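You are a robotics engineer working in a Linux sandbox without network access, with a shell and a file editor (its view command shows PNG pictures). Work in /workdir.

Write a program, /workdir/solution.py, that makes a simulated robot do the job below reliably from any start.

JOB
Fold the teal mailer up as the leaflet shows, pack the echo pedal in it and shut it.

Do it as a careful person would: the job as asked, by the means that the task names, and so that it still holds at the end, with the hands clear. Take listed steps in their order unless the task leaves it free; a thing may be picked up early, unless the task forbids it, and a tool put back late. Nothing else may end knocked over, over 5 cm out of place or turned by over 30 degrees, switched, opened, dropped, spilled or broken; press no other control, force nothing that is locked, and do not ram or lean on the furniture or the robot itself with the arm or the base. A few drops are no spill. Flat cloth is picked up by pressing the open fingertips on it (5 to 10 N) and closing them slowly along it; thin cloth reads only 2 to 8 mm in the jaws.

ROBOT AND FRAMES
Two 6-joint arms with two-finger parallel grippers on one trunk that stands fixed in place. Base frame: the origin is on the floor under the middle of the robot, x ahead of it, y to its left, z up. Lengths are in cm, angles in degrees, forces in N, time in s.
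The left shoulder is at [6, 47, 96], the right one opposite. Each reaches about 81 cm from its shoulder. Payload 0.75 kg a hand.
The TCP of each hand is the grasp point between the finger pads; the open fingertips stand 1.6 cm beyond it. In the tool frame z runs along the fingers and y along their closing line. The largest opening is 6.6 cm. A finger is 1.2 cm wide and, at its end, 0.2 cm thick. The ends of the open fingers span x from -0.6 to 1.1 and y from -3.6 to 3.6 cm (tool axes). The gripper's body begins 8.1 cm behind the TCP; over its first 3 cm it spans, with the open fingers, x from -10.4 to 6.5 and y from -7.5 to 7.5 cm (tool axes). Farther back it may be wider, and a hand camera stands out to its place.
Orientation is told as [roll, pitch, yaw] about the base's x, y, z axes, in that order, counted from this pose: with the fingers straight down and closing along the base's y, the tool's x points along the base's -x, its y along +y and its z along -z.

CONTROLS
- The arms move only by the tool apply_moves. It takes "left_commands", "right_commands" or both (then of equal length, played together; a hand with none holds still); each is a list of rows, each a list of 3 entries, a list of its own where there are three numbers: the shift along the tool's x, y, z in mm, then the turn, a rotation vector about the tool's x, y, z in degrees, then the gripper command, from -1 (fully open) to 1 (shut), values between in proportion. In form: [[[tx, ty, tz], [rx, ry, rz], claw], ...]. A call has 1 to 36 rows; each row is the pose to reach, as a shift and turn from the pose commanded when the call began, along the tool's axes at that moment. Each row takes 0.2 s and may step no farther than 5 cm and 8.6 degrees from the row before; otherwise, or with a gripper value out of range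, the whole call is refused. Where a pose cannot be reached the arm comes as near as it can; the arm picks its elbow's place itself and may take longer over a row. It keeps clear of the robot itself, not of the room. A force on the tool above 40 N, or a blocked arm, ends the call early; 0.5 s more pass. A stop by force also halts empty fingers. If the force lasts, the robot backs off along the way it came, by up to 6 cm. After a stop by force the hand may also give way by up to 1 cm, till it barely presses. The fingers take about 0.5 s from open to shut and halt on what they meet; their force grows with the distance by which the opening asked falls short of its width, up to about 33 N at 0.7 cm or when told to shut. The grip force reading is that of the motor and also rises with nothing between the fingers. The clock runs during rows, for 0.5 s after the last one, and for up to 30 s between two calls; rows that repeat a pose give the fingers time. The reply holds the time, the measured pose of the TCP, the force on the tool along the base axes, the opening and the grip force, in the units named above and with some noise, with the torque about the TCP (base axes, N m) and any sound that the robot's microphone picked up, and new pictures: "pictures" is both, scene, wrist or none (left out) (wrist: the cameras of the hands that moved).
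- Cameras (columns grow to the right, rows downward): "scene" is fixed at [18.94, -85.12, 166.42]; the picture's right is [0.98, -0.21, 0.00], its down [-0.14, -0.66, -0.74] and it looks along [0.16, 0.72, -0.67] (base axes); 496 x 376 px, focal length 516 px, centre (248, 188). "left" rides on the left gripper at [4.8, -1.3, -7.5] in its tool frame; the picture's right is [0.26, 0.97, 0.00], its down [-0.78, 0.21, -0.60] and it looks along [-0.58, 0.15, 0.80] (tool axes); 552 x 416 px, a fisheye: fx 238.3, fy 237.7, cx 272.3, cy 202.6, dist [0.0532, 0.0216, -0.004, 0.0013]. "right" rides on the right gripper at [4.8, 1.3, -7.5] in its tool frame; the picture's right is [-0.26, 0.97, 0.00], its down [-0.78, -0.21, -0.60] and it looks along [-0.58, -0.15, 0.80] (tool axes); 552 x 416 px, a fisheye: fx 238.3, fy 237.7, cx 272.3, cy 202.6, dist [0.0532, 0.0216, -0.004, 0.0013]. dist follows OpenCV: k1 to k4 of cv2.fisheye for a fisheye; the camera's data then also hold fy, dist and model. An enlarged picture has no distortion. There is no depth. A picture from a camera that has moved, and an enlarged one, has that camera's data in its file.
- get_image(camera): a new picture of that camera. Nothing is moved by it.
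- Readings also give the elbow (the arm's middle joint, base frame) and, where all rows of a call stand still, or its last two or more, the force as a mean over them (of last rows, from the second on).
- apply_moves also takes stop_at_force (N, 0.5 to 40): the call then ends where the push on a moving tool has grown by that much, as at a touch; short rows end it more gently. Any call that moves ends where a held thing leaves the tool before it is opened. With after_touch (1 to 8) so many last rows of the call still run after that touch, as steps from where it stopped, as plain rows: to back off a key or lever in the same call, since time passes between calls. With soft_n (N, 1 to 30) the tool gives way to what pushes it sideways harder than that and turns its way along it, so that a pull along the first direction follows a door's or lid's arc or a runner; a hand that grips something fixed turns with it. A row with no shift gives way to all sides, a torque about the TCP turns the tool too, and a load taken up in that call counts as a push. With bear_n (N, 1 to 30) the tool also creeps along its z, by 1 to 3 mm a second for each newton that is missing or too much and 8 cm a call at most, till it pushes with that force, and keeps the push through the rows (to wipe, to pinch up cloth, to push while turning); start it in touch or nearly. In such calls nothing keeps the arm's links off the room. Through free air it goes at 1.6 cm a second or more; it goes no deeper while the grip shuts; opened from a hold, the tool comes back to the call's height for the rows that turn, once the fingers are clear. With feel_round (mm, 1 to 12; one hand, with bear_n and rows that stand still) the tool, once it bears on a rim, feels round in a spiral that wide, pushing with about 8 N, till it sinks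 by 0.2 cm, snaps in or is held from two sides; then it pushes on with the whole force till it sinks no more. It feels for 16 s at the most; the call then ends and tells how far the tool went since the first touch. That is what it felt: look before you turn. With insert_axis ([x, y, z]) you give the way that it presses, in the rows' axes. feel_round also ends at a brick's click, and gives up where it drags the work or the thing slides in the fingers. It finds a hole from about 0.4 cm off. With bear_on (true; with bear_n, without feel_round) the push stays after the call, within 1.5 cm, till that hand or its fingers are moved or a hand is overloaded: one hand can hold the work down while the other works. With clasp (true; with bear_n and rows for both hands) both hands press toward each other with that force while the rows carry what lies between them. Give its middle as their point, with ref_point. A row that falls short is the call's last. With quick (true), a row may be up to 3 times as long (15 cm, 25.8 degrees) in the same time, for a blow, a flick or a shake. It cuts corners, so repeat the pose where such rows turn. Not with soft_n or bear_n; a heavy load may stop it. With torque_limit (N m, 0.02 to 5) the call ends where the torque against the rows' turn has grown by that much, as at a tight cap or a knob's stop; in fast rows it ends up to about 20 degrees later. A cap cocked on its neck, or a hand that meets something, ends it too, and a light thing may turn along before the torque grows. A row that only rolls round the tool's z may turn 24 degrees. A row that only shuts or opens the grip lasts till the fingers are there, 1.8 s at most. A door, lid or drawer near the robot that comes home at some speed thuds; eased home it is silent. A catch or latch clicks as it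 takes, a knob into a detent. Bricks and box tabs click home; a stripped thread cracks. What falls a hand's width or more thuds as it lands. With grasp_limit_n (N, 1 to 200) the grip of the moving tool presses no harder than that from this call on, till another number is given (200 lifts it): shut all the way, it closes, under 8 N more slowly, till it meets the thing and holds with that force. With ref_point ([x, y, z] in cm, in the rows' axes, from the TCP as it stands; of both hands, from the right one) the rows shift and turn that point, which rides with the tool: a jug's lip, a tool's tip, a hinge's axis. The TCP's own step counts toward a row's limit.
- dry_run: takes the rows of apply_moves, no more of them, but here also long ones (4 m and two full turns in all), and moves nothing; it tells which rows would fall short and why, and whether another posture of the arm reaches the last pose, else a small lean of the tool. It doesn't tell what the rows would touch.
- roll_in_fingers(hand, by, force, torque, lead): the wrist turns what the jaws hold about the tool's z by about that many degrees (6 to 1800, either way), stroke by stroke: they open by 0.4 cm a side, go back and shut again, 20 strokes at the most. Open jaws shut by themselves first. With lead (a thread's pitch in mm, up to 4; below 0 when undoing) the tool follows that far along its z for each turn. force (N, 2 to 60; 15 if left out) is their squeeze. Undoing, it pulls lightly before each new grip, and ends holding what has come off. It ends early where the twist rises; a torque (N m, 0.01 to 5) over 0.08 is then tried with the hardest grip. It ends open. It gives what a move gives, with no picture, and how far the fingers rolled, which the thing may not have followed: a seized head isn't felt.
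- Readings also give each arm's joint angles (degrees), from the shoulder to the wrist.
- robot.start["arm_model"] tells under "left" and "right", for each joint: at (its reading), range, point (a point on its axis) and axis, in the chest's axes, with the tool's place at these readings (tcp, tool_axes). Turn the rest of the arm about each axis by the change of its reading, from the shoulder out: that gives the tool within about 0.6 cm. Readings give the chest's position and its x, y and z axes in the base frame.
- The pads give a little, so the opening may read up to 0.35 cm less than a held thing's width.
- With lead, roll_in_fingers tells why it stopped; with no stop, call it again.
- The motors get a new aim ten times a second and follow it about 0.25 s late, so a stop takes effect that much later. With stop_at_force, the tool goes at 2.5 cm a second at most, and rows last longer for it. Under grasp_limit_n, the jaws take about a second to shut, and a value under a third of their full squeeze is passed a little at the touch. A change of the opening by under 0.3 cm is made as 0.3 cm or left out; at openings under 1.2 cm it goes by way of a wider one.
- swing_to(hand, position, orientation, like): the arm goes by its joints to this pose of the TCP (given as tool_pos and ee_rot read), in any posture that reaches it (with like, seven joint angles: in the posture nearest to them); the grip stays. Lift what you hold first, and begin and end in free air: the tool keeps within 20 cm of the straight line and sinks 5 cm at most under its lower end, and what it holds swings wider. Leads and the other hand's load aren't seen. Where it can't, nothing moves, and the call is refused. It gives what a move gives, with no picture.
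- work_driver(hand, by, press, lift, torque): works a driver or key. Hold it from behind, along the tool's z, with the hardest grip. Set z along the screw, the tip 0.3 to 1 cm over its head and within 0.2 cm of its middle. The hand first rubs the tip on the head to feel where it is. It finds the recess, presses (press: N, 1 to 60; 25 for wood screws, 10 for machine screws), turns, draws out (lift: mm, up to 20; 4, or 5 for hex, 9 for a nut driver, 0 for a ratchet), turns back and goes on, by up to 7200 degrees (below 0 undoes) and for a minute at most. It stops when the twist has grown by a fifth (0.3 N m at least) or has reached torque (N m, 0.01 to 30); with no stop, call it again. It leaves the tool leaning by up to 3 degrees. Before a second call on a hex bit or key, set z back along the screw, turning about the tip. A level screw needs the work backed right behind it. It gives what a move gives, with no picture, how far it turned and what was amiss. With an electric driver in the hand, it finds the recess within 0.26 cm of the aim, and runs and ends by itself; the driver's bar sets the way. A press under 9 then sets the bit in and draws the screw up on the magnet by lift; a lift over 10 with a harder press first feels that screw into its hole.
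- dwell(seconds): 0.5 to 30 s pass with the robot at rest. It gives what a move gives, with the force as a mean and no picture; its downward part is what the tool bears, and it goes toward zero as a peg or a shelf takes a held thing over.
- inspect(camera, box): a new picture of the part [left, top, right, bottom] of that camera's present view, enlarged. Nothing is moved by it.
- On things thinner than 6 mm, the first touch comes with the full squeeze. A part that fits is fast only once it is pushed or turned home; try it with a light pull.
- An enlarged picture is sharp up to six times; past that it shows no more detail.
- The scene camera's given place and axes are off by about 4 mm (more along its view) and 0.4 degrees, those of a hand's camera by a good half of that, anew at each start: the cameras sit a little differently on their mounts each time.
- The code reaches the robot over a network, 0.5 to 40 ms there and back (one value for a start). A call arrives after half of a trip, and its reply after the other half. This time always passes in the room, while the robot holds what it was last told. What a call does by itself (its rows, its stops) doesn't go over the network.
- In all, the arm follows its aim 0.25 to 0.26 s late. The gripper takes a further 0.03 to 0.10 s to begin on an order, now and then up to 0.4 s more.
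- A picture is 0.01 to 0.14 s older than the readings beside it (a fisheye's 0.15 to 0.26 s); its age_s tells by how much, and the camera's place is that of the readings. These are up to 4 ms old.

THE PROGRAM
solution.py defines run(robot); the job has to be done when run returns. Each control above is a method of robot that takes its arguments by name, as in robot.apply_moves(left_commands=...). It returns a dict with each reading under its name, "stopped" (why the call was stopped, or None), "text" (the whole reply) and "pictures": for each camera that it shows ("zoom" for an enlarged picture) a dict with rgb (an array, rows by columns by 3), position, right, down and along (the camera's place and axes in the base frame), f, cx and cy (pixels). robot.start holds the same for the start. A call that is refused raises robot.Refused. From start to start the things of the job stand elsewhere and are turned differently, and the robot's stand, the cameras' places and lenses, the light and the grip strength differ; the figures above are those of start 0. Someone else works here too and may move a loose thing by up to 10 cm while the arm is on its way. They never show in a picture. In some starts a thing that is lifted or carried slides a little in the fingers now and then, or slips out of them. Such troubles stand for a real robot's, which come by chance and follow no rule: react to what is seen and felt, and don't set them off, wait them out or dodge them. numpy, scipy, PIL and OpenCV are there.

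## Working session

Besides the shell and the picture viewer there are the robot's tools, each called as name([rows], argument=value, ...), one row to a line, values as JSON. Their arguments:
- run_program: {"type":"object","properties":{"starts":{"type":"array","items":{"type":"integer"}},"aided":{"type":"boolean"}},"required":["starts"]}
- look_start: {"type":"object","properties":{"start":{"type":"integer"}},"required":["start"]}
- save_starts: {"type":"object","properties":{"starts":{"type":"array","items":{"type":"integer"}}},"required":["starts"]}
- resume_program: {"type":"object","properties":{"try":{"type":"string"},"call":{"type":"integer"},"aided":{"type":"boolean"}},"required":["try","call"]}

Start 0 reads:
t: 0.0
left_tool_pos: [32.8, 13.45, 99.72]
left_ee_rot: [0.6, 0.4, -0.2]
left_wrist_force: [-0.9, -0.3, -0.1]
left_torque: [0.0, 0.02, 0.0]
left_gripper_width: 6.6
left_gripper_force: 0.1
left_joint angles: [51.4, 14.8, 0.0, 82.5, 0.0, 83.4, 51.2]
left_elbow: [14.41, 36.52, 123.52]
right_tool_pos: [33.22, -70.87, 99.46]
right_ee_rot: [1.2, 1.7, 0.0]
right_wrist_force: [-0.8, -0.4, 0.8]
right_torque: [0.0, -0.01, -0.03]
right_gripper_width: 6.6
right_gripper_force: 0.0
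right_joint angles: [-41.1, 3.1, 0.0, 98.8, -0.2, 80.2, -41.2]
right_elbow: [11.72, -51.99, 125.6]
chest position: [-0.01, -0.01, 96.0]
chest axes: [[1.0, -0.0002, 0.0], [0.0002, 1.0, 0.0], [0.0, 0.0, 1.0]]
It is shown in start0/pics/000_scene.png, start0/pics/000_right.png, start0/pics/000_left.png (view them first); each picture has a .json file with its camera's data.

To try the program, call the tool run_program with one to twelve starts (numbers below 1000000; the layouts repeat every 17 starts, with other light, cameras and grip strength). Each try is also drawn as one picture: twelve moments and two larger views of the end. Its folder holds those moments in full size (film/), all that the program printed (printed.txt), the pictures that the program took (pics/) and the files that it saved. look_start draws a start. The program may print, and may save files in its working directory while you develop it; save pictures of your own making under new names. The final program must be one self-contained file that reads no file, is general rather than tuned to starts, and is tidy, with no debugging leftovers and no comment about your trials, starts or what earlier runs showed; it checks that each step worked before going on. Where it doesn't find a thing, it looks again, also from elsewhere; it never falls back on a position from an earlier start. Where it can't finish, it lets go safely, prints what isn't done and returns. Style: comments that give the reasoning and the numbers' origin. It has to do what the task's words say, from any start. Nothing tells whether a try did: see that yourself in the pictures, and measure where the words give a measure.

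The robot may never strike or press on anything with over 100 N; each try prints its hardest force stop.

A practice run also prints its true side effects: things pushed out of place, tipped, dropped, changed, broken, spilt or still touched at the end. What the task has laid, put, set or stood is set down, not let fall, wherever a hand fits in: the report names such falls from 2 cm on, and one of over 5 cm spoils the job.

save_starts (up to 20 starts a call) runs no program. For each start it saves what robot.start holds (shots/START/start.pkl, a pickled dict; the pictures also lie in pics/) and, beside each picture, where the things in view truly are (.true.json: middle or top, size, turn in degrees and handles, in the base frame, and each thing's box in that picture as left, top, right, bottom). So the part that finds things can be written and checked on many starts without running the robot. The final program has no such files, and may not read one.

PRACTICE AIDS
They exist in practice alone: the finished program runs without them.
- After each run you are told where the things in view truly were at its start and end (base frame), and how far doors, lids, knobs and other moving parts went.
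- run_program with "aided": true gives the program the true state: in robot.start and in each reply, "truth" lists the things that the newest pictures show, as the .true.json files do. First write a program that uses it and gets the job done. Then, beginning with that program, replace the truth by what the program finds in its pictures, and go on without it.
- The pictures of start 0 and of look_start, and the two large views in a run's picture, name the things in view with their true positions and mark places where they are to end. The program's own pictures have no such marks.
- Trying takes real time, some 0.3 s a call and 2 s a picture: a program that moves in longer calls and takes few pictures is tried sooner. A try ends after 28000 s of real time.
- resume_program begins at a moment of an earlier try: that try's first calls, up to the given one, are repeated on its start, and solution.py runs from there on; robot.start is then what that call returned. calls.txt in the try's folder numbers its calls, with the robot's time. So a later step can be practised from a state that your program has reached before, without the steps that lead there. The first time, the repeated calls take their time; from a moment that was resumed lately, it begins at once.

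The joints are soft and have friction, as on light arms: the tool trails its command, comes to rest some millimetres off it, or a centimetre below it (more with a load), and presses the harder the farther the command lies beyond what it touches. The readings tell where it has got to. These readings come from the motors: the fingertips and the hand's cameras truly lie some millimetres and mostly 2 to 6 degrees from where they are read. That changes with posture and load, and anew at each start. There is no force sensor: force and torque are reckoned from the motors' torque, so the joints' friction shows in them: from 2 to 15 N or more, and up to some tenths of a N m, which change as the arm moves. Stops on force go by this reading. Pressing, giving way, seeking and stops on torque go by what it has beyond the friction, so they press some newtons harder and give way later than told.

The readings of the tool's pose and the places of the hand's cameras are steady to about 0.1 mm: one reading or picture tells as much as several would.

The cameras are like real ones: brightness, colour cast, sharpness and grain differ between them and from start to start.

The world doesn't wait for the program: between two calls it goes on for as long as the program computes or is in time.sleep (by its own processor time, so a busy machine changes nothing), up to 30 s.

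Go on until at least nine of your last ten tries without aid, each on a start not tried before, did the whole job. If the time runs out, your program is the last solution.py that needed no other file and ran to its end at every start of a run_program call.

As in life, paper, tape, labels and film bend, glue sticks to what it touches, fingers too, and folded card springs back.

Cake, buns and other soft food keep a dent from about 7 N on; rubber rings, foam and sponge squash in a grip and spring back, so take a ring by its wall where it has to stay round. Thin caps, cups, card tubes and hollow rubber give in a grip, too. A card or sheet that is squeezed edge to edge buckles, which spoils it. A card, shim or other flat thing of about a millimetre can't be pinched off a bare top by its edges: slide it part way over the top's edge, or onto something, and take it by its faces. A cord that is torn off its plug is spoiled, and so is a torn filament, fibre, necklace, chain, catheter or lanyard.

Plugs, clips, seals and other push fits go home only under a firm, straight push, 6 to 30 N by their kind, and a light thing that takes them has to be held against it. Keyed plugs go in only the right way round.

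```bash
cd /workdir; ls -laR . | head -50; cat start0/pics/*.json; nproc; free -g; python3 -V; pip list 2>/dev/null
```

```text
.:
total 16
drwxr-xr-x  4 agent agent 4096 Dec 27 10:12 .
drwxr-xr-x 22 root  root  4096 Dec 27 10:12 ..
drwxr-xr-x  2 agent agent 4096 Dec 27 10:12 pics
drwxr-xr-x  3 agent agent 4096 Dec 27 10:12 start0

./pics:
total 8
drwxr-xr-x 2 agent agent 4096 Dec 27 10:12 .
drwxr-xr-x 4 agent agent 4096 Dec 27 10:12 ..

./start0:
total 12
drwxr-xr-x 3 agent agent 4096 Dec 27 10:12 .
drwxr-xr-x 4 agent agent 4096 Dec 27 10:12 ..
drwxr-xr-x 2 agent agent 4096 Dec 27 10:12 pics

./start0/pics:
total 948
drwxr-xr-x 2 agent agent   4096 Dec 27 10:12 .
drwxr-xr-x 3 agent agent   4096 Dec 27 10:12 ..
-rw-r--r-- 1 agent agent    271 Jan  1  1970 000_left.json
-rw-r--r-- 1 agent agent 329364 Jan  1  1970 000_left.png
-rw-r--r-- 1 agent agent    272 Jan  1  1970 000_right.json
-rw-r--r-- 1 agent agent 339956 Jan  1  1970 000_right.png
-rw-r--r-- 1 agent agent    197 Jan  1  1970 000_scene.json
-rw-r--r-- 1 agent agent 276330 Jan  1  1970 000_scene.png
{"position": [27.93, 12.07, 107.24], "right": [-0.2529, 0.9675, 0.0101], "down": [0.7798, 0.1977, 0.5939], "along": [0.5726, 0.1581, -0.8044], "f": 238.3, "cx": 272.3, "cy": 202.6, "fy": 237.7, "dist": [0.0532, 0.0216, -0.004, 0.0013], "model": "fisheye", "age_s": 0.154}{"position": [28.59, -69.63, 107.04], "right": [0.2559, 0.9667, 0.0124], "down": [0.7921, -0.217, 0.5705], "along": [0.5541, -0.1361, -0.8212], "f": 238.3, "cx": 272.3, "cy": 202.6, "fy": 237.7, "dist": [0.0532, 0.0216, -0.004, 0.0013], "model": "fisheye", "age_s": 0.154}{"position": [18.94, -85.12, 166.42], "right": [0.9768, -0.2142, 0.0], "down": [-0.1438, -0.6558, -0.7411], "along": [0.1588, 0.7239, -0.6714], "f": 516.5, "cx": 248.0, "cy": 188.0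, "age_s": 0.062}2
               total        used        free      shared  buff/cache   available
Mem:               3           0           3           0           0           3
Swap:              0           0           0
Python 3.13.15
```

View /workdir/start0/pics/000_scene.png

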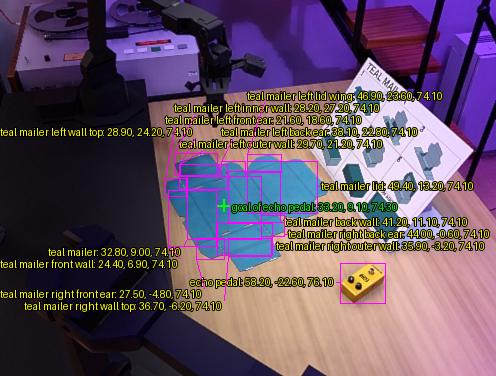

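View /workdir/start0/pics/000_right.png

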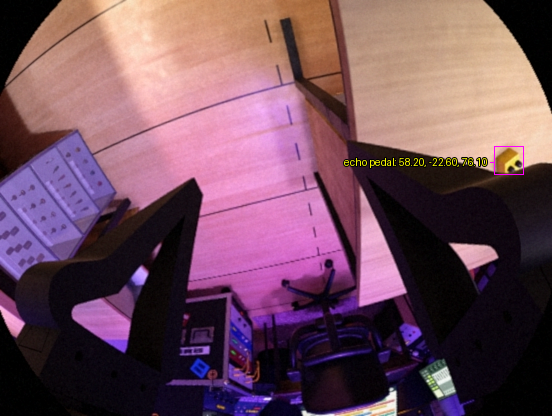

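View /workdir/start0/pics/000_left.png

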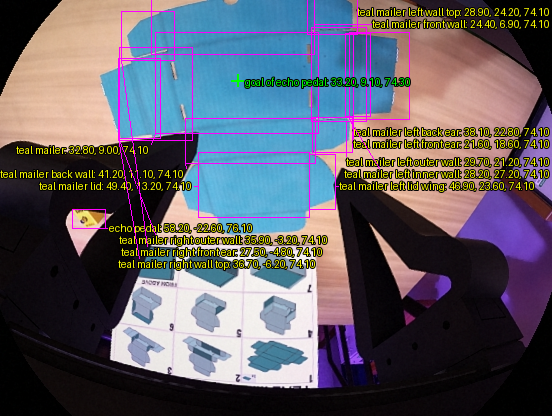

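save_starts(starts=[0,1,2,3,4,5,6,7,8,9,10,11,12,13,14,15,16])

```text
shots/0: start.pkl, pics/000_scene.true.json, pics/000_right.true.json, pics/000_left.true.json
shots/1: start.pkl, pics/000_scene.true.json, pics/000_right.true.json, pics/000_left.true.json
shots/2: start.pkl, pics/000_scene.true.json, pics/000_right.true.json, pics/000_left.true.json
shots/3: start.pkl, pics/000_scene.true.json, pics/000_right.true.json, pics/000_left.true.json
shots/4: start.pkl, pics/000_scene.true.json, pics/000_right.true.json, pics/000_left.true.json
shots/5: start.pkl, pics/000_scene.true.json, pics/000_right.true.json, pics/000_left.true.json
shots/6: start.pkl, pics/000_scene.true.json, pics/000_right.true.json, pics/000_left.true.json
shots/7: start.pkl, pics/000_scene.true.json, pics/000_right.true.json, pics/000_left.true.json
shots/8: start.pkl, pics/000_scene.true.json, pics/000_right.true.json, pics/000_left.true.json
shots/9: start.pkl, pics/000_scene.true.json, pics/000_right.true.json, pics/000_left.true.json
shots/10: start.pkl, pics/000_scene.true.json, pics/000_right.true.json, pics/000_left.true.json
shots/11: start.pkl, pics/000_scene.true.json, pics/000_right.true.json, pics/000_left.true.json
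shots/12: start.pkl, pics/000_scene.true.json, pics/000_right.true.json, pics/000_left.true.json
shots/13: start.pkl, pics/000_scene.true.json, pics/000_right.true.json, pics/000_left.true.json
shots/14: start.pkl, pics/000_scene.true.json, pics/000_right.true.json, pics/000_left.true.json
shots/15: start.pkl, pics/000_scene.true.json, pics/000_right.true.json, pics/000_left.true.json
shots/16: start.pkl, pics/000_scene.true.json, pics/000_right.true.json, pics/000_left.true.json
```

```bash
cd /workdir; ls shots/0 shots/0/pics; python3 -c "
import json
for c in ['scene','left']:
  d=json.load(open(f'shots/0/pics/000_{c}.true.json'))
  print(type(d))
  for x in (d if isinstance(d,list) else d.items()): print(x)
import pickle
s=pickle.load(open('shots/0/start.pkl','rb'))
for k,v in s.items():
  if k=='pictures':
    for c,p in v.items(): print(c,{a:(b if a!='rgb' else b.shape) for a,b in p.items()})
  else: print(k,v)
"; python3 -c "import cv2,scipy,numpy;print(cv2.__version__,scipy.__version__,numpy.__version__)"; python3 -c "import matplotlib"; python3 -c "import mujoco"
```

```text
shots/0:
pics
start.pkl

shots/0/pics:
000_left.json
000_left.png
000_left.true.json
000_right.json
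000_right.png
000_right.true.json
000_scene.json
000_scene.png
000_scene.true.json
<class 'dict'>
('time_s', 0.0)
('things', [{'name': 'teal mailer', 'centre': [32.8, 9.0, 74.1], 'size': [19.6, 11.8, 0.3], 'yaw': -76.0, 'tilt': 0, 'foot_top_z': [74.0, 74.3], 'box': [187, 176, 261, 239]}, {'name': 'echo pedal', 'centre': [58.2, -22.6, 76.1], 'size': [4.4, 9.4, 4.3], 'yaw': 115.0, 'tilt': 0, 'foot_top_z': [74.0, 78.3], 'box': [340, 263, 385, 303]}, {'name': 'teal mailer inside', 'top': [33.2, 9.1, 74.3], 'size': [15.2, 9.1], 'yaw': -76.0}, {'name': 'teal mailer left outer wall', 'centre': [29.7, 21.2, 74.1], 'moves': 'turns', 'axis': [0.97, 0.25, 0.0], 'pivot': [30.4, 18.5, 74.1], 'now': -0.0, 'shut_open': [90.0, 0.0], 'box': [179, 164, 227, 189]}, {'name': 'teal mailer back wall', 'centre': [41.2, 11.1, 74.1], 'moves': 'turns', 'axis': [0.25, -0.97, 0.0], 'pivot': [38.5, 10.5, 74.1], 'now': -0.0, 'shut_open': [90.0, 0.0], 'box': [228, 171, 280, 222]}, {'name': 'teal mailer front wall', 'centre': [24.4, 6.9, 74.1], 'moves': 'turns', 'axis': [-0.25, 0.97, 0.0], 'pivot': [27.1, 7.6, 74.1], 'now': 0.0, 'shut_open': [90.0, 0.0], 'box': [168, 190, 216, 246]}, {'name': 'teal mailer left back ear', 'centre': [38.1, 22.8, 74.1], 'handles': [[37.2, 24.8, 74.1]], 'moves': 'turns', 'axis': [0.97, 0.25, 0.0], 'pivot': [38.9, 20.4, 74.1], 'now': 0.0, 'shut_open': [90.0, 0.0], 'box': [221, 161, 245, 176]}, {'name': 'teal mailer left wall top', 'centre': [28.9, 24.2, 74.1], 'moves': 'turns', 'axis': [0.97, 0.25, 0.0], 'pivot': [29.0, 23.9, 74.1], 'now': 0.0, 'shut_open': [90.0, 0.0], 'box': [180, 164, 218, 176]}, {'name': 'teal mailer left front ear', 'centre': [21.6, 18.6, 74.1], 'handles': [[21.4, 20.8, 74.1]], 'moves': 'turns', 'axis': [0.97, 0.25, 0.0], 'pivot': [22.0, 16.1, 74.1], 'now':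 -0.0, 'shut_open': [90.0, 0.0], 'box': [165, 178, 186, 196]}, {'name': 'teal mailer left inner wall', 'centre': [28.2, 27.2, 74.1], 'handles': [[27.7, 29.0, 74.1]], 'moves': 'turns', 'axis': [0.97, 0.25, 0.0], 'pivot': [28.9, 24.5, 74.1], 'now': 0.0, 'shut_open': [90.0, 0.0], 'box': [174, 153, 217, 175]}, {'name': 'teal mailer right outer wall', 'centre': [35.9, -3.2, 74.1], 'moves': 'turns', 'axis': [-0.97, -0.25, 0.0], 'pivot': [35.2, -0.5, 74.1], 'now': -0.0, 'shut_open': [90.0, 0.0], 'box': [217, 223, 272, 255]}, {'name': 'teal mailer lid', 'centre': [49.4, 13.2, 74.1], 'moves': 'turns', 'axis': [0.25, -0.97, 0.0], 'pivot': [43.8, 11.8, 74.1], 'now': -0.0, 'shut_open': [90.0, 0.0], 'box': [247, 161, 317, 213]}, {'name': 'teal mailer left lid wing', 'centre': [46.9, 23.6, 74.1], 'handles': [[47.7, 25.7, 74.1]], 'moves': 'turns', 'axis': [0.97, 0.25, 0.0], 'pivot': [47.1, 21.6, 74.1], 'now': 0.0, 'shut_open': [90.0, 0.0], 'box': [247, 154, 281, 172]}, {'name': 'teal mailer right back ear', 'centre': [44.0, -0.6, 74.1], 'handles': [[44.2, -2.7, 74.1]], 'moves': 'turns', 'axis': [-0.97, -0.25, 0.0], 'pivot': [43.6, 2.0, 74.1], 'now': 0.0, 'shut_open': [90.0, 0.0], 'box': [261, 215, 284, 236]}, {'name': 'teal mailer right front ear', 'centre': [27.5, -4.8, 74.1], 'handles': [[28.4, -6.7, 74.1]], 'moves': 'turns', 'axis': [-0.97, -0.25, 0.0], 'pivot': [26.7, -2.3, 74.1], 'now': -0.0, 'shut_open': [90.0, 0.0], 'box': [196, 238, 224, 259]}, {'name': 'teal mailer right wall top', 'centre': [36.7, -6.2, 74.1], 'moves': 'turns', 'axis': [-0.97, -0.25, 0.0], 'pivot': [36.6, -5.8, 74.1], 'now': 0.0, 'shut_open': [90.0, 0.0], 'box': [228, 238, 271, 256]}])
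<class 'dict'>
('time_s', 0.0)
('things', [{'name': 'teal mailer', 'centre': [32.8, 9.0, 74.1], 'size': [19.6, 11.8, 0.3], 'yaw': -76.0, 'tilt': 0, 'foot_top_z': [74.0, 74.3], 'box': [155, 32, 318, 133]}, {'name': 'echo pedal', 'centre': [58.2, -22.6, 76.1], 'size': [4.4, 9.4, 4.3], 'yaw': 115.0, 'tilt': 0, 'foot_top_z': [74.0, 78.3], 'box': [72, 209, 105, 228]}, {'name': 'teal mailer inside', 'top': [33.2, 9.1, 74.3], 'size': [15.2, 9.1], 'yaw': -76.0}, {'name': 'teal mailer left outer wall', 'centre': [29.7, 21.2, 74.1], 'moves': 'turns', 'axis': [0.97, 0.25, 0.0], 'pivot': [30.4, 18.5, 74.1], 'now': -0.0, 'shut_open': [90.0, 0.0], 'box': [311, 27, 366, 121]}, {'name': 'teal mailer back wall', 'centre': [41.2, 11.1, 74.1], 'moves': 'turns', 'axis': [0.25, -0.97, 0.0], 'pivot': [38.5, 10.5, 74.1], 'now': -0.0, 'shut_open': [90.0, 0.0], 'box': [185, 118, 315, 163]}, {'name': 'teal mailer front wall', 'centre': [24.4, 6.9, 74.1], 'moves': 'turns', 'axis': [-0.25, 0.97, 0.0], 'pivot': [27.1, 7.6, 74.1], 'now': 0.0, 'shut_open': [90.0, 0.0], 'box': [151, -11, 314, 54]}, {'name': 'teal mailer left back ear', 'centre': [38.1, 22.8, 74.1], 'handles': [[37.2, 24.8, 74.1]], 'moves': 'turns', 'axis': [0.97, 0.25, 0.0], 'pivot': [38.9, 20.4, 74.1], 'now': 0.0, 'shut_open': [90.0, 0.0], 'box': [312, 117, 352, 152]}, {'name': 'teal mailer left wall top', 'centre': [28.9, 24.2, 74.1], 'moves': 'turns', 'axis': [0.97, 0.25, 0.0], 'pivot': [29.0, 23.9, 74.1], 'now': 0.0, 'shut_open': [90.0, 0.0], 'box': [345, 33, 370, 116]}, {'name': 'teal mailer left front ear', 'centre': [21.6, 18.6, 74.1], 'handles': [[21.4, 20.8, 74.1]], 'moves': 'turns', 'axis': [0.97, 0.25, 0.0], 'pivot': [22.0, 16.1, 74.1], 'now': -0.0, 'shut_open': [90.0, 0.0], 'box': [307, -10, 357, 34]}, {'name': 'teal mailer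 left inner wall', 'centre': [28.2, 27.2, 74.1], 'handles': [[27.7, 29.0, 74.1]], 'moves': 'turns', 'axis': [0.97, 0.25, 0.0], 'pivot': [28.9, 24.5, 74.1], 'now': 0.0, 'shut_open': [90.0, 0.0], 'box': [349, 32, 409, 119]}, {'name': 'teal mailer right outer wall', 'centre': [35.9, -3.2, 74.1], 'moves': 'turns', 'axis': [-0.97, -0.25, 0.0], 'pivot': [35.2, -0.5, 74.1], 'now': -0.0, 'shut_open': [90.0, 0.0], 'box': [119, 47, 192, 140]}, {'name': 'teal mailer lid', 'centre': [49.4, 13.2, 74.1], 'moves': 'turns', 'axis': [0.25, -0.97, 0.0], 'pivot': [43.8, 11.8, 74.1], 'now': -0.0, 'shut_open': [90.0, 0.0], 'box': [198, 152, 309, 217]}, {'name': 'teal mailer left lid wing', 'centre': [46.9, 23.6, 74.1], 'handles': [[47.7, 25.7, 74.1]], 'moves': 'turns', 'axis': [0.97, 0.25, 0.0], 'pivot': [47.1, 21.6, 74.1], 'now': 0.0, 'shut_open': [90.0, 0.0], 'box': [309, 154, 335, 209]}, {'name': 'teal mailer right back ear', 'centre': [44.0, -0.6, 74.1], 'handles': [[44.2, -2.7, 74.1]], 'moves': 'turns', 'axis': [-0.97, -0.25, 0.0], 'pivot': [43.6, 2.0, 74.1], 'now': 0.0, 'shut_open': [90.0, 0.0]}, {'name': 'teal mailer right front ear', 'centre': [27.5, -4.8, 74.1], 'handles': [[28.4, -6.7, 74.1]], 'moves': 'turns', 'axis': [-0.97, -0.25, 0.0], 'pivot': [26.7, -2.3, 74.1], 'now': -0.0, 'shut_open': [90.0, 0.0], 'box': [121, 11, 174, 60]}, {'name': 'teal mailer right wall top', 'centre': [36.7, -6.2, 74.1], 'moves': 'turns', 'axis': [-0.97, -0.25, 0.0], 'pivot': [36.6, -5.8, 74.1], 'now': 0.0, 'shut_open': [90.0, 0.0], 'box': [118, 58, 160, 138]}])
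stopped None
text t: 0.0
left_tool_pos: [32.8, 13.45, 99.72]
left_ee_rot: [0.6, 0.4, -0.2]
left_wrist_force: [-0.9, -0.3, -0.1]
left_torque: [0.0, 0.02, 0.0]
left_gripper_width: 6.6
left_gripper_force: 0.1
left_joint angles: [51.4, 14.8, 0.0, 82.5, 0.0, 83.4, 51.2]
left_elbow: [14.41, 36.52, 123.52]
right_tool_pos: [33.22, -70.87, 99.46]
right_ee_rot: [1.2, 1.7, 0.0]
right_wrist_force: [-0.8, -0.4, 0.8]
right_torque: [0.0, -0.01, -0.03]
right_gripper_width: 6.6
right_gripper_force: 0.0
right_joint angles: [-41.1, 3.1, 0.0, 98.8, -0.2, 80.2, -41.2]
right_elbow: [11.72, -51.99, 125.6]
chest position: [-0.01, -0.01, 96.0]
chest axes: [[1.0, -0.0002, 0.0], [0.0002, 1.0, 0.0], [0.0, 0.0, 1.0]]
t 0.0
left_tool_pos [32.8, 13.45, 99.72]
left_ee_rot [0.6, 0.4, -0.2]
left_wrist_force [-0.9, -0.3, -0.1]
left_torque [0.0, 0.02, 0.0]
left_gripper_width 6.6
left_gripper_force 0.1
left_joint angles [51.4, 14.8, 0.0, 82.5, 0.0, 83.4, 51.2]
left_elbow [14.41, 36.52, 123.52]
right_tool_pos [33.22, -70.87, 99.46]
right_ee_rot [1.2, 1.7, 0.0]
right_wrist_force [-0.8, -0.4, 0.8]
right_torque [0.0, -0.01, -0.03]
right_gripper_width 6.6
right_gripper_force 0.0
right_joint angles [-41.1, 3.1, 0.0, 98.8, -0.2, 80.2, -41.2]
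right_elbow [11.72, -51.99, 125.6]
chest position [-0.01, -0.01, 96.0]
chest axes [[1.0, -0.0002, 0.0], [0.0002, 1.0, 0.0], [0.0, 0.0, 1.0]]
scene {'position': array([ 18.94, -85.12, 166.42]), 'right': array([ 0.9768, -0.2142,  0.    ]), 'down': array([-0.1438, -0.6558, -0.7411]), 'along': array([ 0.1588,  0.7239, -0.6714]), 'f': 516.5, 'cx': 248.0, 'cy': 188.0, 'age_s': 0.062, 'rgb': (376, 496, 3)}
right {'position': array([ 28.59, -69.63, 107.04]), 'right': array([0.2559, 0.9667, 0.0124]), 'down': array([ 0.7921, -0.217 ,  0.5705]), 'along': array([ 0.5541, -0.1361, -0.8212]), 'f': 238.3, 'cx': 272.3, 'cy': 202.6, 'fy': 237.7, 'dist': array([ 0.0532,  0.0216, -0.004 ,  0.0013]), 'model': 'fisheye', 'age_s': 0.154, 'rgb': (416, 552, 3)}
left {'position': array([ 27.93,  12.07, 107.24]), 'right': array([-0.2529,  0.9675,  0.0101]), 'down': array([0.7798, 0.1977, 0.5939]), 'along': array([ 0.5726,  0.1581, -0.8044]), 'f': 238.3, 'cx': 272.3, 'cy': 202.6, 'fy': 237.7, 'dist': array([ 0.0532,  0.0216, -0.004 ,  0.0013]), 'model': 'fisheye', 'age_s': 0.154, 'rgb': (416, 552, 3)}
arm_model {'left': {'at': [51.4, 14.8, 0.0, 82.48, -0.01, 83.44, 51.21], 'range': [[-175.0, 175.0], [-104.0, 70.0], [0.0, 0.0], [2.0, 178.0], [-175.0, 175.0], [-105.0, 126.0], [-175.0, 175.0]], 'point': [[6.0, 47.0, -4.81], [6.0, 47.0, 0.0], [6.0, 47.0, 0.0], [14.37, 36.51, 27.48], [26.75, 21.01, 24.95], [32.94, 13.25, 23.68], [32.85, 13.36, 13.21]], 'axis': [[0.0, 0.0, -1.0], [0.7816, 0.6238, 0.0], [0.0, 0.0, 0.0], [0.7816, 0.6238, 0.0], [-0.6188, 0.7753, 0.1268], [0.7816, 0.6238, 0.0002], [0.0077, -0.01, 0.9999]], 'slides': [False, False, False, False, False, False, False], 'tcp': [32.79, 13.45, 3.71], 'tool_axes': [[-1.0, 0.0027, 0.007], [0.0027, 0.9999, 0.01], [-0.0069, 0.01, -0.9999]]}, 'right':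 {'at': [-41.12, 3.15, 0.0, 98.75, -0.21, 80.19, -41.17], 'range': [[-175.0, 175.0], [-104.0, 70.0], [0.0, 0.0], [2.0, 178.0], [-175.0, 175.0], [-105.0, 126.0], [-175.0, 175.0]], 'point': [[6.0, -47.0, -4.81], [6.0, -47.0, 0.0], [6.0, -47.0, 0.0], [11.72, -51.99, 29.63], [26.46, -64.86, 25.5], [33.83, -71.3, 23.44], [33.52, -71.08, 12.97]], 'axis': [[0.0, 0.0, 1.0], [0.6577, 0.7533, 0.0], [0.0, 0.0, 0.0], [0.6577, 0.7533, 0.0], [0.7371, -0.6435, -0.2062], [0.6571, 0.7538, -0.0036], [-0.0298, 0.0212, -0.9993]], 'slides': [False, False, False, False, False, False, False], 'tcp': [33.25, -70.88, 3.48], 'tool_axes': [[-0.9996, -0.0009, 0.029], [-0.0003, 0.9998, 0.0212], [-0.029, 0.0212, -0.9994]]}}
4.12.0 1.16.1 2.3.5Traceback (most recent call last):
  File "<string>", line 1, in <module>
    import matplotlib
ModuleNotFoundError: No module named 'matplotlib'
```

```bash
cd /workdir; python3 -c "
import pickle,numpy as np,json
from PIL import Image
ims=[];ims2=[]
for i in range(17):
  s=pickle.load(open(f'shots/{i}/start.pkl','rb'))
  ims.append(s['pictures']['scene']['rgb'])
  print(i,s['left_tool_pos'],s['right_tool_pos'],s['pictures']['scene']['position'],s['pictures']['scene']['along'], s['chest position'])
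  d=json.load(open(f'shots/{i}/pics/000_scene.true.json'))
  for t in d['things']:
    if 'moves' not in t: print('    ',{k:v for k,v in t.items() if k!='box'})
ims.append(ims[0]*0)
a=np.vstack([np.hstack(ims[r*3:r*3+3]) for r in range(3)])
Image.fromarray(a).save('m1.png')
a=np.vstack([np.hstack(ims[9+r*3:9+r*3+3]) for r in range(3)])
Image.fromarray(a).save('m2.png')
"
```

```text
0 [32.8, 13.45, 99.72] [33.22, -70.87, 99.46] [ 18.94 -85.12 166.42] [ 0.1588  0.7239 -0.6714] [-0.01, -0.01, 96.0]
     {'name': 'teal mailer', 'centre': [32.8, 9.0, 74.1], 'size': [19.6, 11.8, 0.3], 'yaw': -76.0, 'tilt': 0, 'foot_top_z': [74.0, 74.3]}
     {'name': 'echo pedal', 'centre': [58.2, -22.6, 76.1], 'size': [4.4, 9.4, 4.3], 'yaw': 115.0, 'tilt': 0, 'foot_top_z': [74.0, 78.3]}
     {'name': 'teal mailer inside', 'top': [33.2, 9.1, 74.3], 'size': [15.2, 9.1], 'yaw': -76.0}
1 [32.48, 14.15, 104.82] [33.95, -70.32, 104.46] [ 31.11  54.01 160.2 ] [ 0.1941 -0.6021 -0.7745] [-0.01, -0.02, 95.99]
     {'name': 'teal mailer', 'centre': [38.4, 11.0, 74.1], 'size': [19.6, 11.8, 0.3], 'yaw': -85.0, 'tilt': 0, 'foot_top_z': [74.0, 74.3]}
     {'name': 'echo pedal', 'centre': [57.8, -24.1, 76.1], 'size': [4.4, 9.4, 4.3], 'yaw': -3.0, 'tilt': 0, 'foot_top_z': [74.0, 78.3]}
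     {'name': 'teal mailer inside', 'top': [38.8, 11.1, 74.3], 'size': [15.2, 9.1], 'yaw': -85.0}
2 [33.81, 10.56, 97.57] [31.68, -15.81, 105.93] [1.5720e+01 1.4000e-01 1.7691e+02] [ 0.1914 -0.041  -0.9807] [0.01, -0.0, 96.01]
     {'name': 'teal mailer', 'centre': [25.9, 6.5, 74.1], 'size': [19.6, 11.8, 0.3], 'yaw': -87.0, 'tilt': 0, 'foot_top_z': [74.0, 74.3]}
     {'name': 'echo pedal', 'centre': [53.1, -23.7, 76.1], 'size': [4.4, 9.4, 4.3], 'yaw': -111.0, 'tilt': 0, 'foot_top_z': [74.0, 78.3]}
     {'name': 'teal mailer inside', 'top': [26.3, 6.5, 74.3], 'size': [15.2, 9.1], 'yaw': -87.0}
3 [27.88, 8.1, 105.02] [44.6, -27.78, 97.36] [ 32.16 -94.16 161.55] [ 0.1104  0.7689 -0.6297] [-0.01, -0.0, 96.01]
     {'name': 'teal mailer', 'centre': [35.9, 0.0, 74.1], 'size': [19.6, 11.8, 0.3], 'yaw': -117.0, 'tilt': 0, 'foot_top_z': [74.0, 74.3]}
     {'name': 'echo pedal', 'centre': [59.6, -21.4, 76.1], 'size': [4.4, 9.4, 4.3], 'yaw': -81.0, 'tilt': 0, 'foot_top_z': [74.0, 78.3]}
     {'name': 'teal mailer inside', 'top': [36.3, -0.2, 74.3], 'size': [15.2, 9.1], 'yaw': -117.0}
4 [32.58, 13.84, 103.87] [30.63, -73.54, 98.97] [ -28.06 -136.36  213.41] [ 0.323   0.6529 -0.6851] [-0.0, -0.01, 96.0]
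     {'name': 'teal mailer', 'centre': [30.9, 4.0, 74.1], 'size': [19.6, 11.8, 0.3], 'yaw': -69.0, 'tilt': 0, 'foot_top_z': [74.0, 74.3]}
     {'name': 'echo pedal', 'centre': [60.3, -23.7, 76.1], 'size': [4.4, 9.4, 4.3], 'yaw': 88.0, 'tilt': 0, 'foot_top_z': [74.0, 78.3]}
     {'name': 'teal mailer inside', 'top': [31.2, 4.2, 74.3], 'size': [15.2, 9.1], 'yaw': -69.0}
5 [27.18, 10.26, 106.43] [32.7, -13.62, 103.97] [ 27.1   63.95 145.94] [ 0.1653 -0.716  -0.6782] [0.01, -0.01, 95.99]
     {'name': 'teal mailer', 'centre': [34.3, 7.0, 74.1], 'size': [19.6, 11.8, 0.3], 'yaw': -116.0, 'tilt': 0, 'foot_top_z': [74.0, 74.3]}
     {'name': 'echo pedal', 'centre': [57.5, -24.1, 76.1], 'size': [4.4, 9.4, 4.3], 'yaw': -72.0, 'tilt': 0, 'foot_top_z': [74.0, 78.3]}
     {'name': 'teal mailer inside', 'top': [34.7, 6.8, 74.3], 'size': [15.2, 9.1], 'yaw': -116.0}
6 [34.31, 8.68, 98.81] [37.64, -23.25, 106.31] [ 17.88  62.09 146.08] [ 0.2238 -0.716  -0.6613] [-0.0, -0.0, 96.01]
     {'name': 'teal mailer', 'centre': [30.5, 0.3, 74.1], 'size': [19.6, 11.8, 0.3], 'yaw': -56.0, 'tilt': 0, 'foot_top_z': [74.0, 74.3]}
     {'name': 'echo pedal', 'centre': [55.9, -22.1, 76.1], 'size': [4.4, 9.4, 4.3], 'yaw': -94.0, 'tilt': 0, 'foot_top_z': [74.0, 78.3]}
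     {'name': 'teal mailer inside', 'top': [30.8, 0.5, 74.3], 'size': [15.2, 9.1], 'yaw': -56.0}
7 [34.44, 8.39, 104.06] [39.68, -27.17, 101.87] [ 19.76  64.15 141.44] [ 0.3325 -0.6952 -0.6373] [-0.0, -0.01, 96.0]
     {'name': 'teal mailer', 'centre': [31.0, -0.5, 74.1], 'size': [19.6, 11.8, 0.3], 'yaw': -85.0, 'tilt': 0, 'foot_top_z': [74.0, 74.3]}
     {'name': 'echo pedal', 'centre': [52.3, -21.7, 76.1], 'size': [4.4, 9.4, 4.3], 'yaw': -93.0, 'tilt': 0, 'foot_top_z': [74.0, 78.3]}
     {'name': 'teal mailer inside', 'top': [31.4, -0.4, 74.3], 'size': [15.2, 9.1], 'yaw': -85.0}
8 [28.88, 2.69, 107.57] [37.1, -37.06, 98.66] [ 24.81  64.66 145.44] [ 0.1764 -0.7583 -0.6276] [0.0, 0.01, 95.99]
     {'name': 'teal mailer', 'centre': [31.5, -6.5, 74.1], 'size': [19.6, 11.8, 0.3], 'yaw': -61.0, 'tilt': 0, 'foot_top_z': [74.0, 74.3]}
     {'name': 'echo pedal', 'centre': [52.9, -24.3, 76.1], 'size': [4.4, 9.4, 4.3], 'yaw': 166.0, 'tilt': 0, 'foot_top_z': [74.0, 78.3]}
     {'name': 'teal mailer inside', 'top': [31.8, -6.3, 74.3], 'size': [15.2, 9.1], 'yaw': -61.0}
9 [33.12, 12.56, 103.81] [35.82, -21.72, 106.79] [ 32.22 -71.23 137.51] [ 0.1021  0.7953 -0.5975] [0.01, -0.01, 95.99]
     {'name': 'teal mailer', 'centre': [33.0, 4.2, 74.1], 'size': [19.6, 11.8, 0.3], 'yaw': -67.0, 'tilt': 0, 'foot_top_z': [74.0, 74.3]}
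     {'name': 'echo pedal', 'centre': [57.5, -24.2, 76.1], 'size': [4.4, 9.4, 4.3], 'yaw': 22.0, 'tilt': 0, 'foot_top_z': [74.0, 78.3]}
     {'name': 'teal mailer inside', 'top': [33.4, 4.3, 74.3], 'size': [15.2, 9.1], 'yaw': -67.0}
10 [34.27, 8.84, 97.79] [38.84, -31.69, 100.67] [ -8.44 -43.12 155.73] [ 0.5434  0.4344 -0.7183] [0.0, 0.0, 96.01]
     {'name': 'teal mailer', 'centre': [31.6, -4.0, 74.1], 'size': [19.6, 11.8, 0.3], 'yaw': -71.0, 'tilt': 0, 'foot_top_z': [74.0, 74.3]}
     {'name': 'echo pedal', 'centre': [60.5, -25.0, 76.1], 'size': [4.4, 9.4, 4.3], 'yaw': 32.0, 'tilt': 0, 'foot_top_z': [74.0, 78.3]}
     {'name': 'teal mailer inside', 'top': [32.0, -3.9, 74.3], 'size': [15.2, 9.1], 'yaw': -71.0}
11 [35.09, 4.49, 100.19] [42.39, -31.33, 99.61] [ 29.2   74.64 134.02] [ 0.214  -0.8342 -0.5083] [0.0, -0.01, 96.0]
     {'name': 'teal mailer', 'centre': [29.7, -6.5, 74.1], 'size': [19.6, 11.8, 0.3], 'yaw': -54.0, 'tilt': 0, 'foot_top_z': [74.0, 74.3]}
     {'name': 'echo pedal', 'centre': [54.3, -24.2, 76.1], 'size': [4.4, 9.4, 4.3], 'yaw': -100.0, 'tilt': 0, 'foot_top_z': [74.0, 78.3]}
     {'name': 'teal mailer inside', 'top': [30.0, -6.3, 74.3], 'size': [15.2, 9.1], 'yaw': -54.0}
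12 [28.06, 7.25, 104.6] [42.34, -30.71, 104.05] [ 16.96  43.12 152.32] [ 0.2651 -0.6004 -0.7545] [-0.01, 0.0, 96.0]
     {'name': 'teal mailer', 'centre': [34.1, -3.5, 74.1], 'size': [19.6, 11.8, 0.3], 'yaw': -79.0, 'tilt': 0, 'foot_top_z': [74.0, 74.3]}
     {'name': 'echo pedal', 'centre': [60.2, -23.4, 76.1], 'size': [4.4, 9.4, 4.3], 'yaw': 91.0, 'tilt': 0, 'foot_top_z': [74.0, 78.3]}
     {'name': 'teal mailer inside', 'top': [34.5, -3.4, 74.3], 'size': [15.2, 9.1], 'yaw': -79.0}
13 [33.91, 10.31, 101.59] [42.75, -31.18, 103.61] [ 16.04 -51.91 159.84] [ 0.2087  0.5902 -0.7798] [-0.03, 0.0, 96.01]
     {'name': 'teal mailer', 'centre': [29.5, -0.3, 74.1], 'size': [19.6, 11.8, 0.3], 'yaw': -74.0, 'tilt': 0, 'foot_top_z': [74.0, 74.3]}
     {'name': 'echo pedal', 'centre': [52.4, -23.7, 76.1], 'size': [4.4, 9.4, 4.3], 'yaw': 79.0, 'tilt': 0, 'foot_top_z': [74.0, 78.3]}
     {'name': 'teal mailer inside', 'top': [29.9, -0.2, 74.3], 'size': [15.2, 9.1], 'yaw': -74.0}
14 [34.89, 6.23, 102.39] [38.61, -29.41, 103.7] [-24.44 -84.45 212.73] [ 0.4082  0.5228 -0.7484] [0.01, 0.01, 95.98]
     {'name': 'teal mailer', 'centre': [30.4, -1.0, 74.1], 'size': [19.6, 11.8, 0.3], 'yaw': -117.0, 'tilt': 0, 'foot_top_z': [74.0, 74.3]}
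     {'name': 'echo pedal', 'centre': [55.8, -24.8, 76.1], 'size': [4.4, 9.4, 4.3], 'yaw': -17.0, 'tilt': 0, 'foot_top_z': [74.0, 78.3]}
     {'name': 'teal mailer inside', 'top': [30.8, -1.1, 74.3], 'size': [15.2, 9.1], 'yaw': -117.0}
15 [37.83, 17.93, 98.15] [36.43, -20.45, 102.0] [-16.65 -46.45 135.34] [ 0.6587  0.5546 -0.5084] [-0.01, 0.01, 96.01]
     {'name': 'teal mailer', 'centre': [35.8, 6.9, 74.1], 'size': [19.6, 11.8, 0.3], 'yaw': -110.0, 'tilt': 0, 'foot_top_z': [74.0, 74.3]}
     {'name': 'echo pedal', 'centre': [59.2, -23.2, 76.1], 'size': [4.4, 9.4, 4.3], 'yaw': 109.0, 'tilt': 0, 'foot_top_z': [74.0, 78.3]}
     {'name': 'teal mailer inside', 'top': [36.2, 6.8, 74.3], 'size': [15.2, 9.1], 'yaw': -110.0}
16 [33.89, 10.18, 99.1] [37.3, -18.99, 99.97] [ 22.46 -68.95 132.89] [ 0.2309  0.8261 -0.5141] [0.01, -0.0, 96.0]
     {'name': 'teal mailer', 'centre': [37.0, 1.3, 74.1], 'size': [19.6, 11.8, 0.3], 'yaw': -120.0, 'tilt': 0, 'foot_top_z': [74.0, 74.3]}
     {'name': 'echo pedal', 'centre': [64.0, -16.9, 76.1], 'size': [4.4, 9.4, 4.3], 'yaw': -179.0, 'tilt': 0, 'foot_top_z': [74.0, 78.3]}
     {'name': 'teal mailer inside', 'top': [37.3, 1.1, 74.3], 'size': [15.2, 9.1], 'yaw': -120.0}
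```

View /workdir/m1.png

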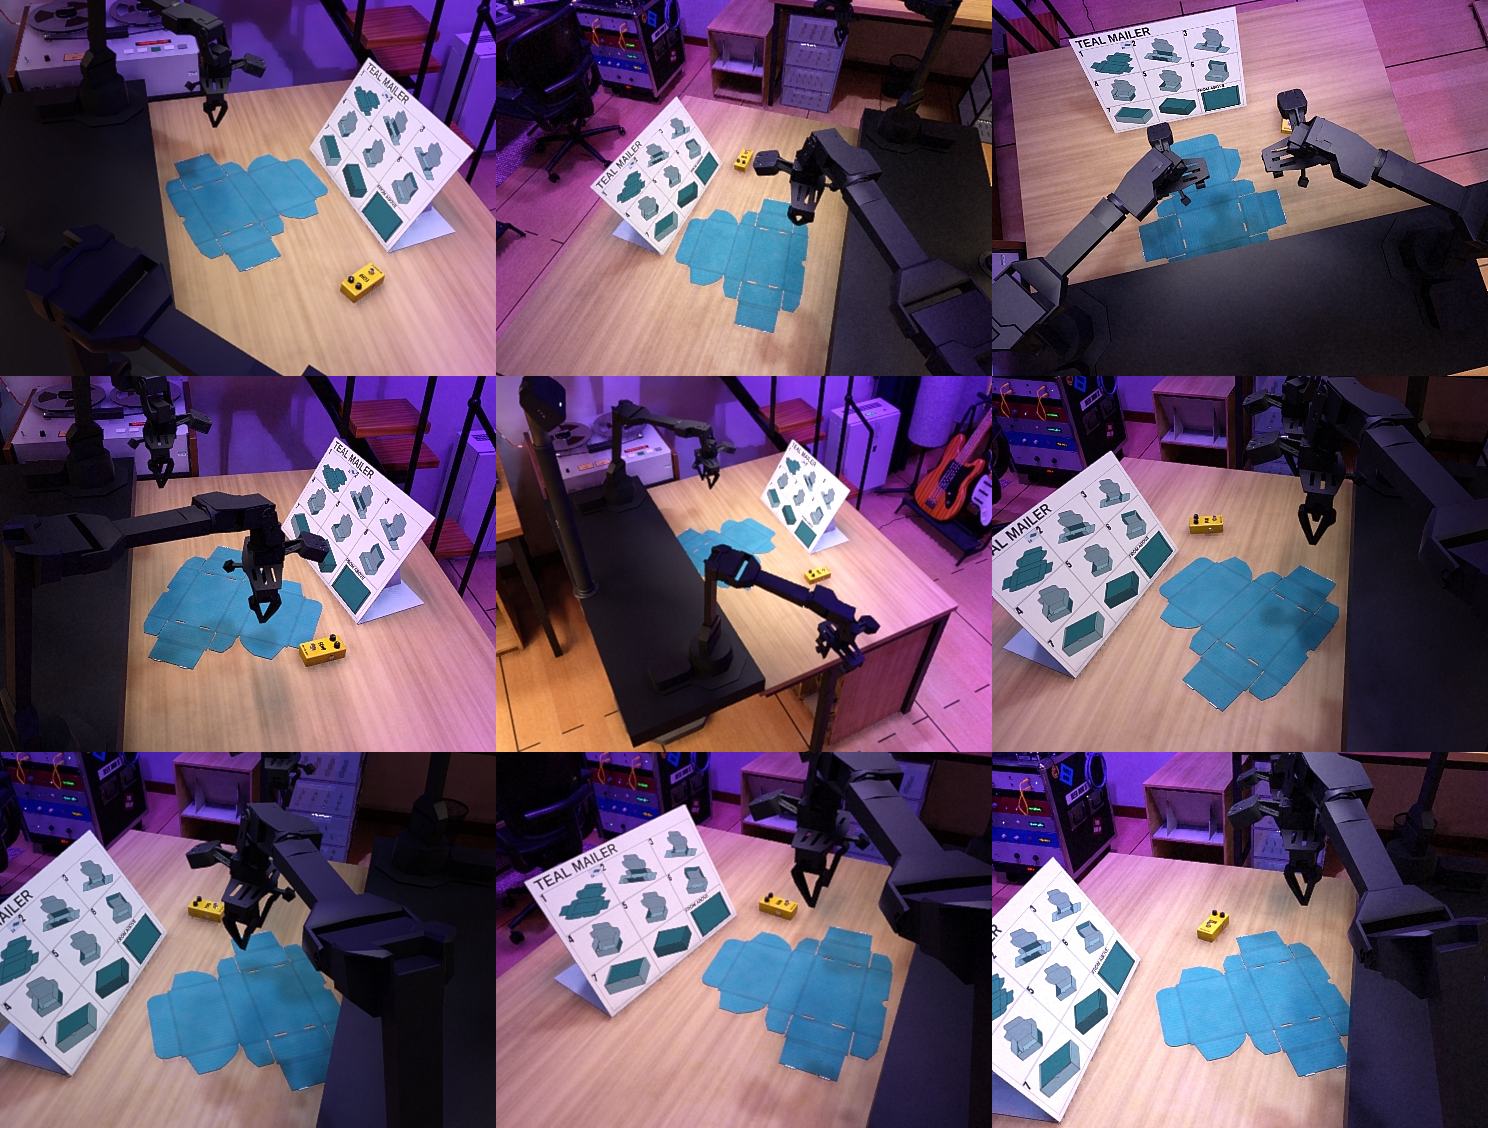

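View /workdir/m2.png

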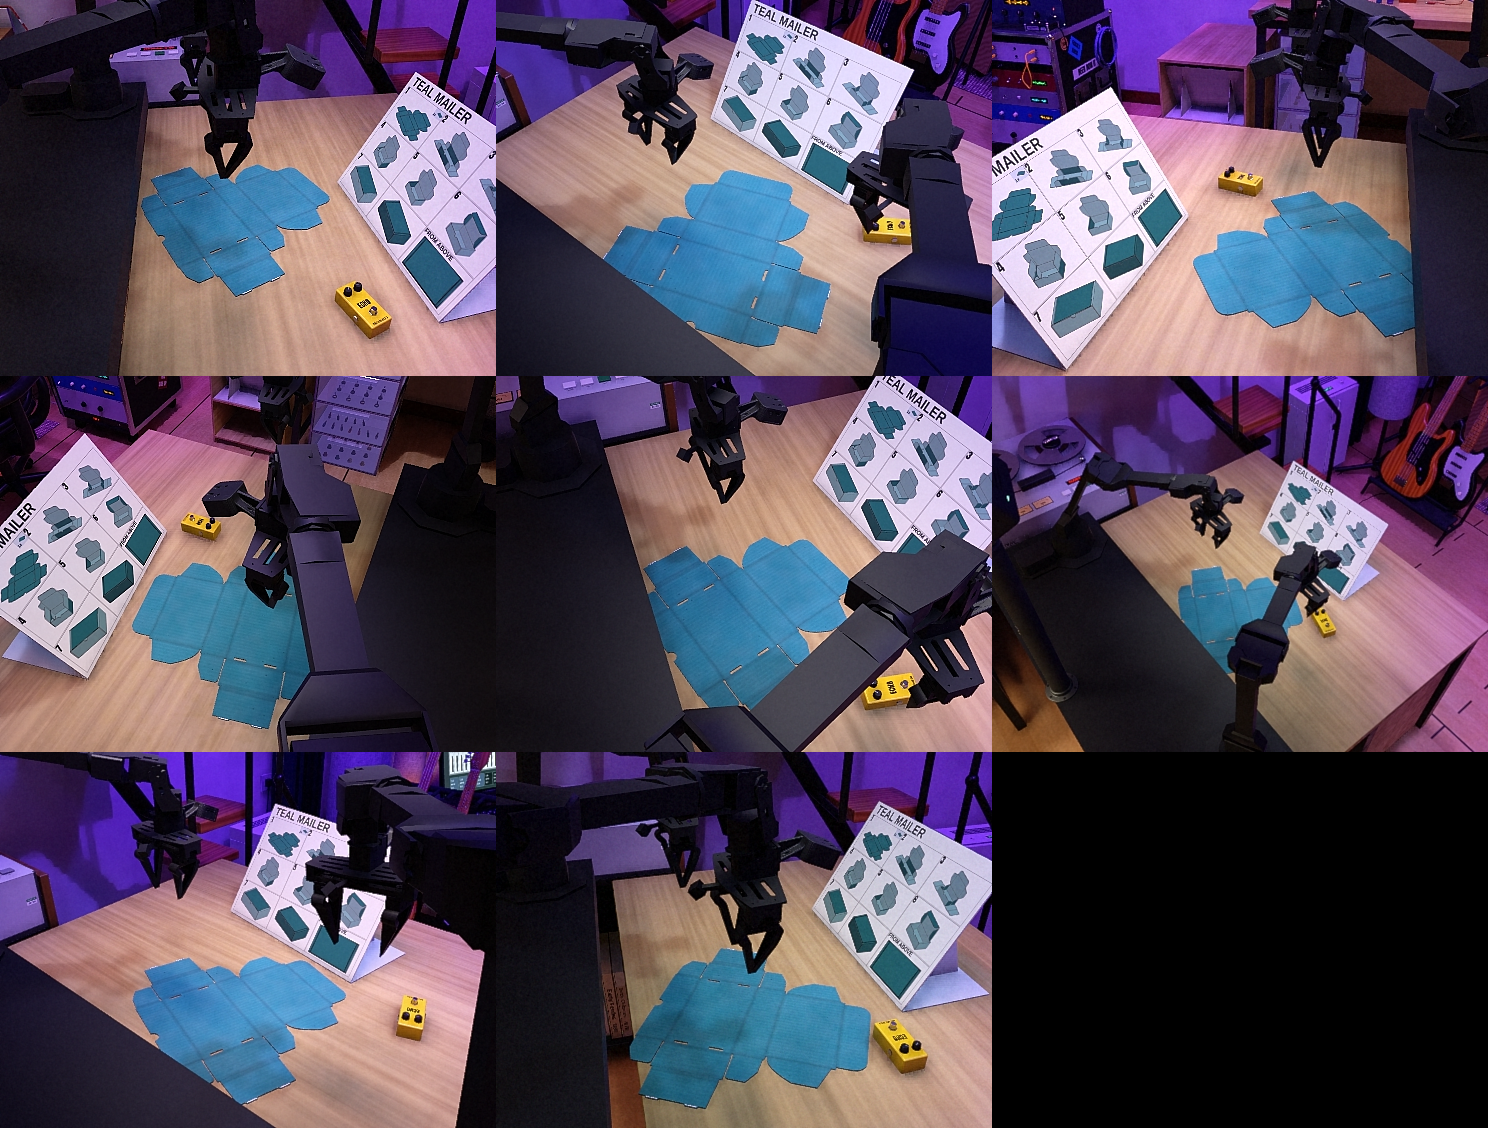

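```bash
cd /workdir; cat > solution.py <<'E'
def run(robot):
    for box in ([215,0,420,200],[235,15,325,85],[285,30,375,105],[330,50,420,125],[220,50,310,125],[270,70,360,145],[320,90,410,165],[215,85,305,160],[255,105,345,180],[300,125,390,200],[100,160,350,350],[100,200,220,290],[230,250,350,350],[190,160,320,260],[140,280,300,360]):
        r=robot.inspect(camera='scene',box=box)
    print(r['text'])
    print({k:(v if k!='rgb' else v.shape) for k,v in r['pictures']['zoom'].items()})
    print(robot.start['truth'])
    print([x for x in dir(robot) if not x.startswith('_')])
E
```

```text
(no output)
```

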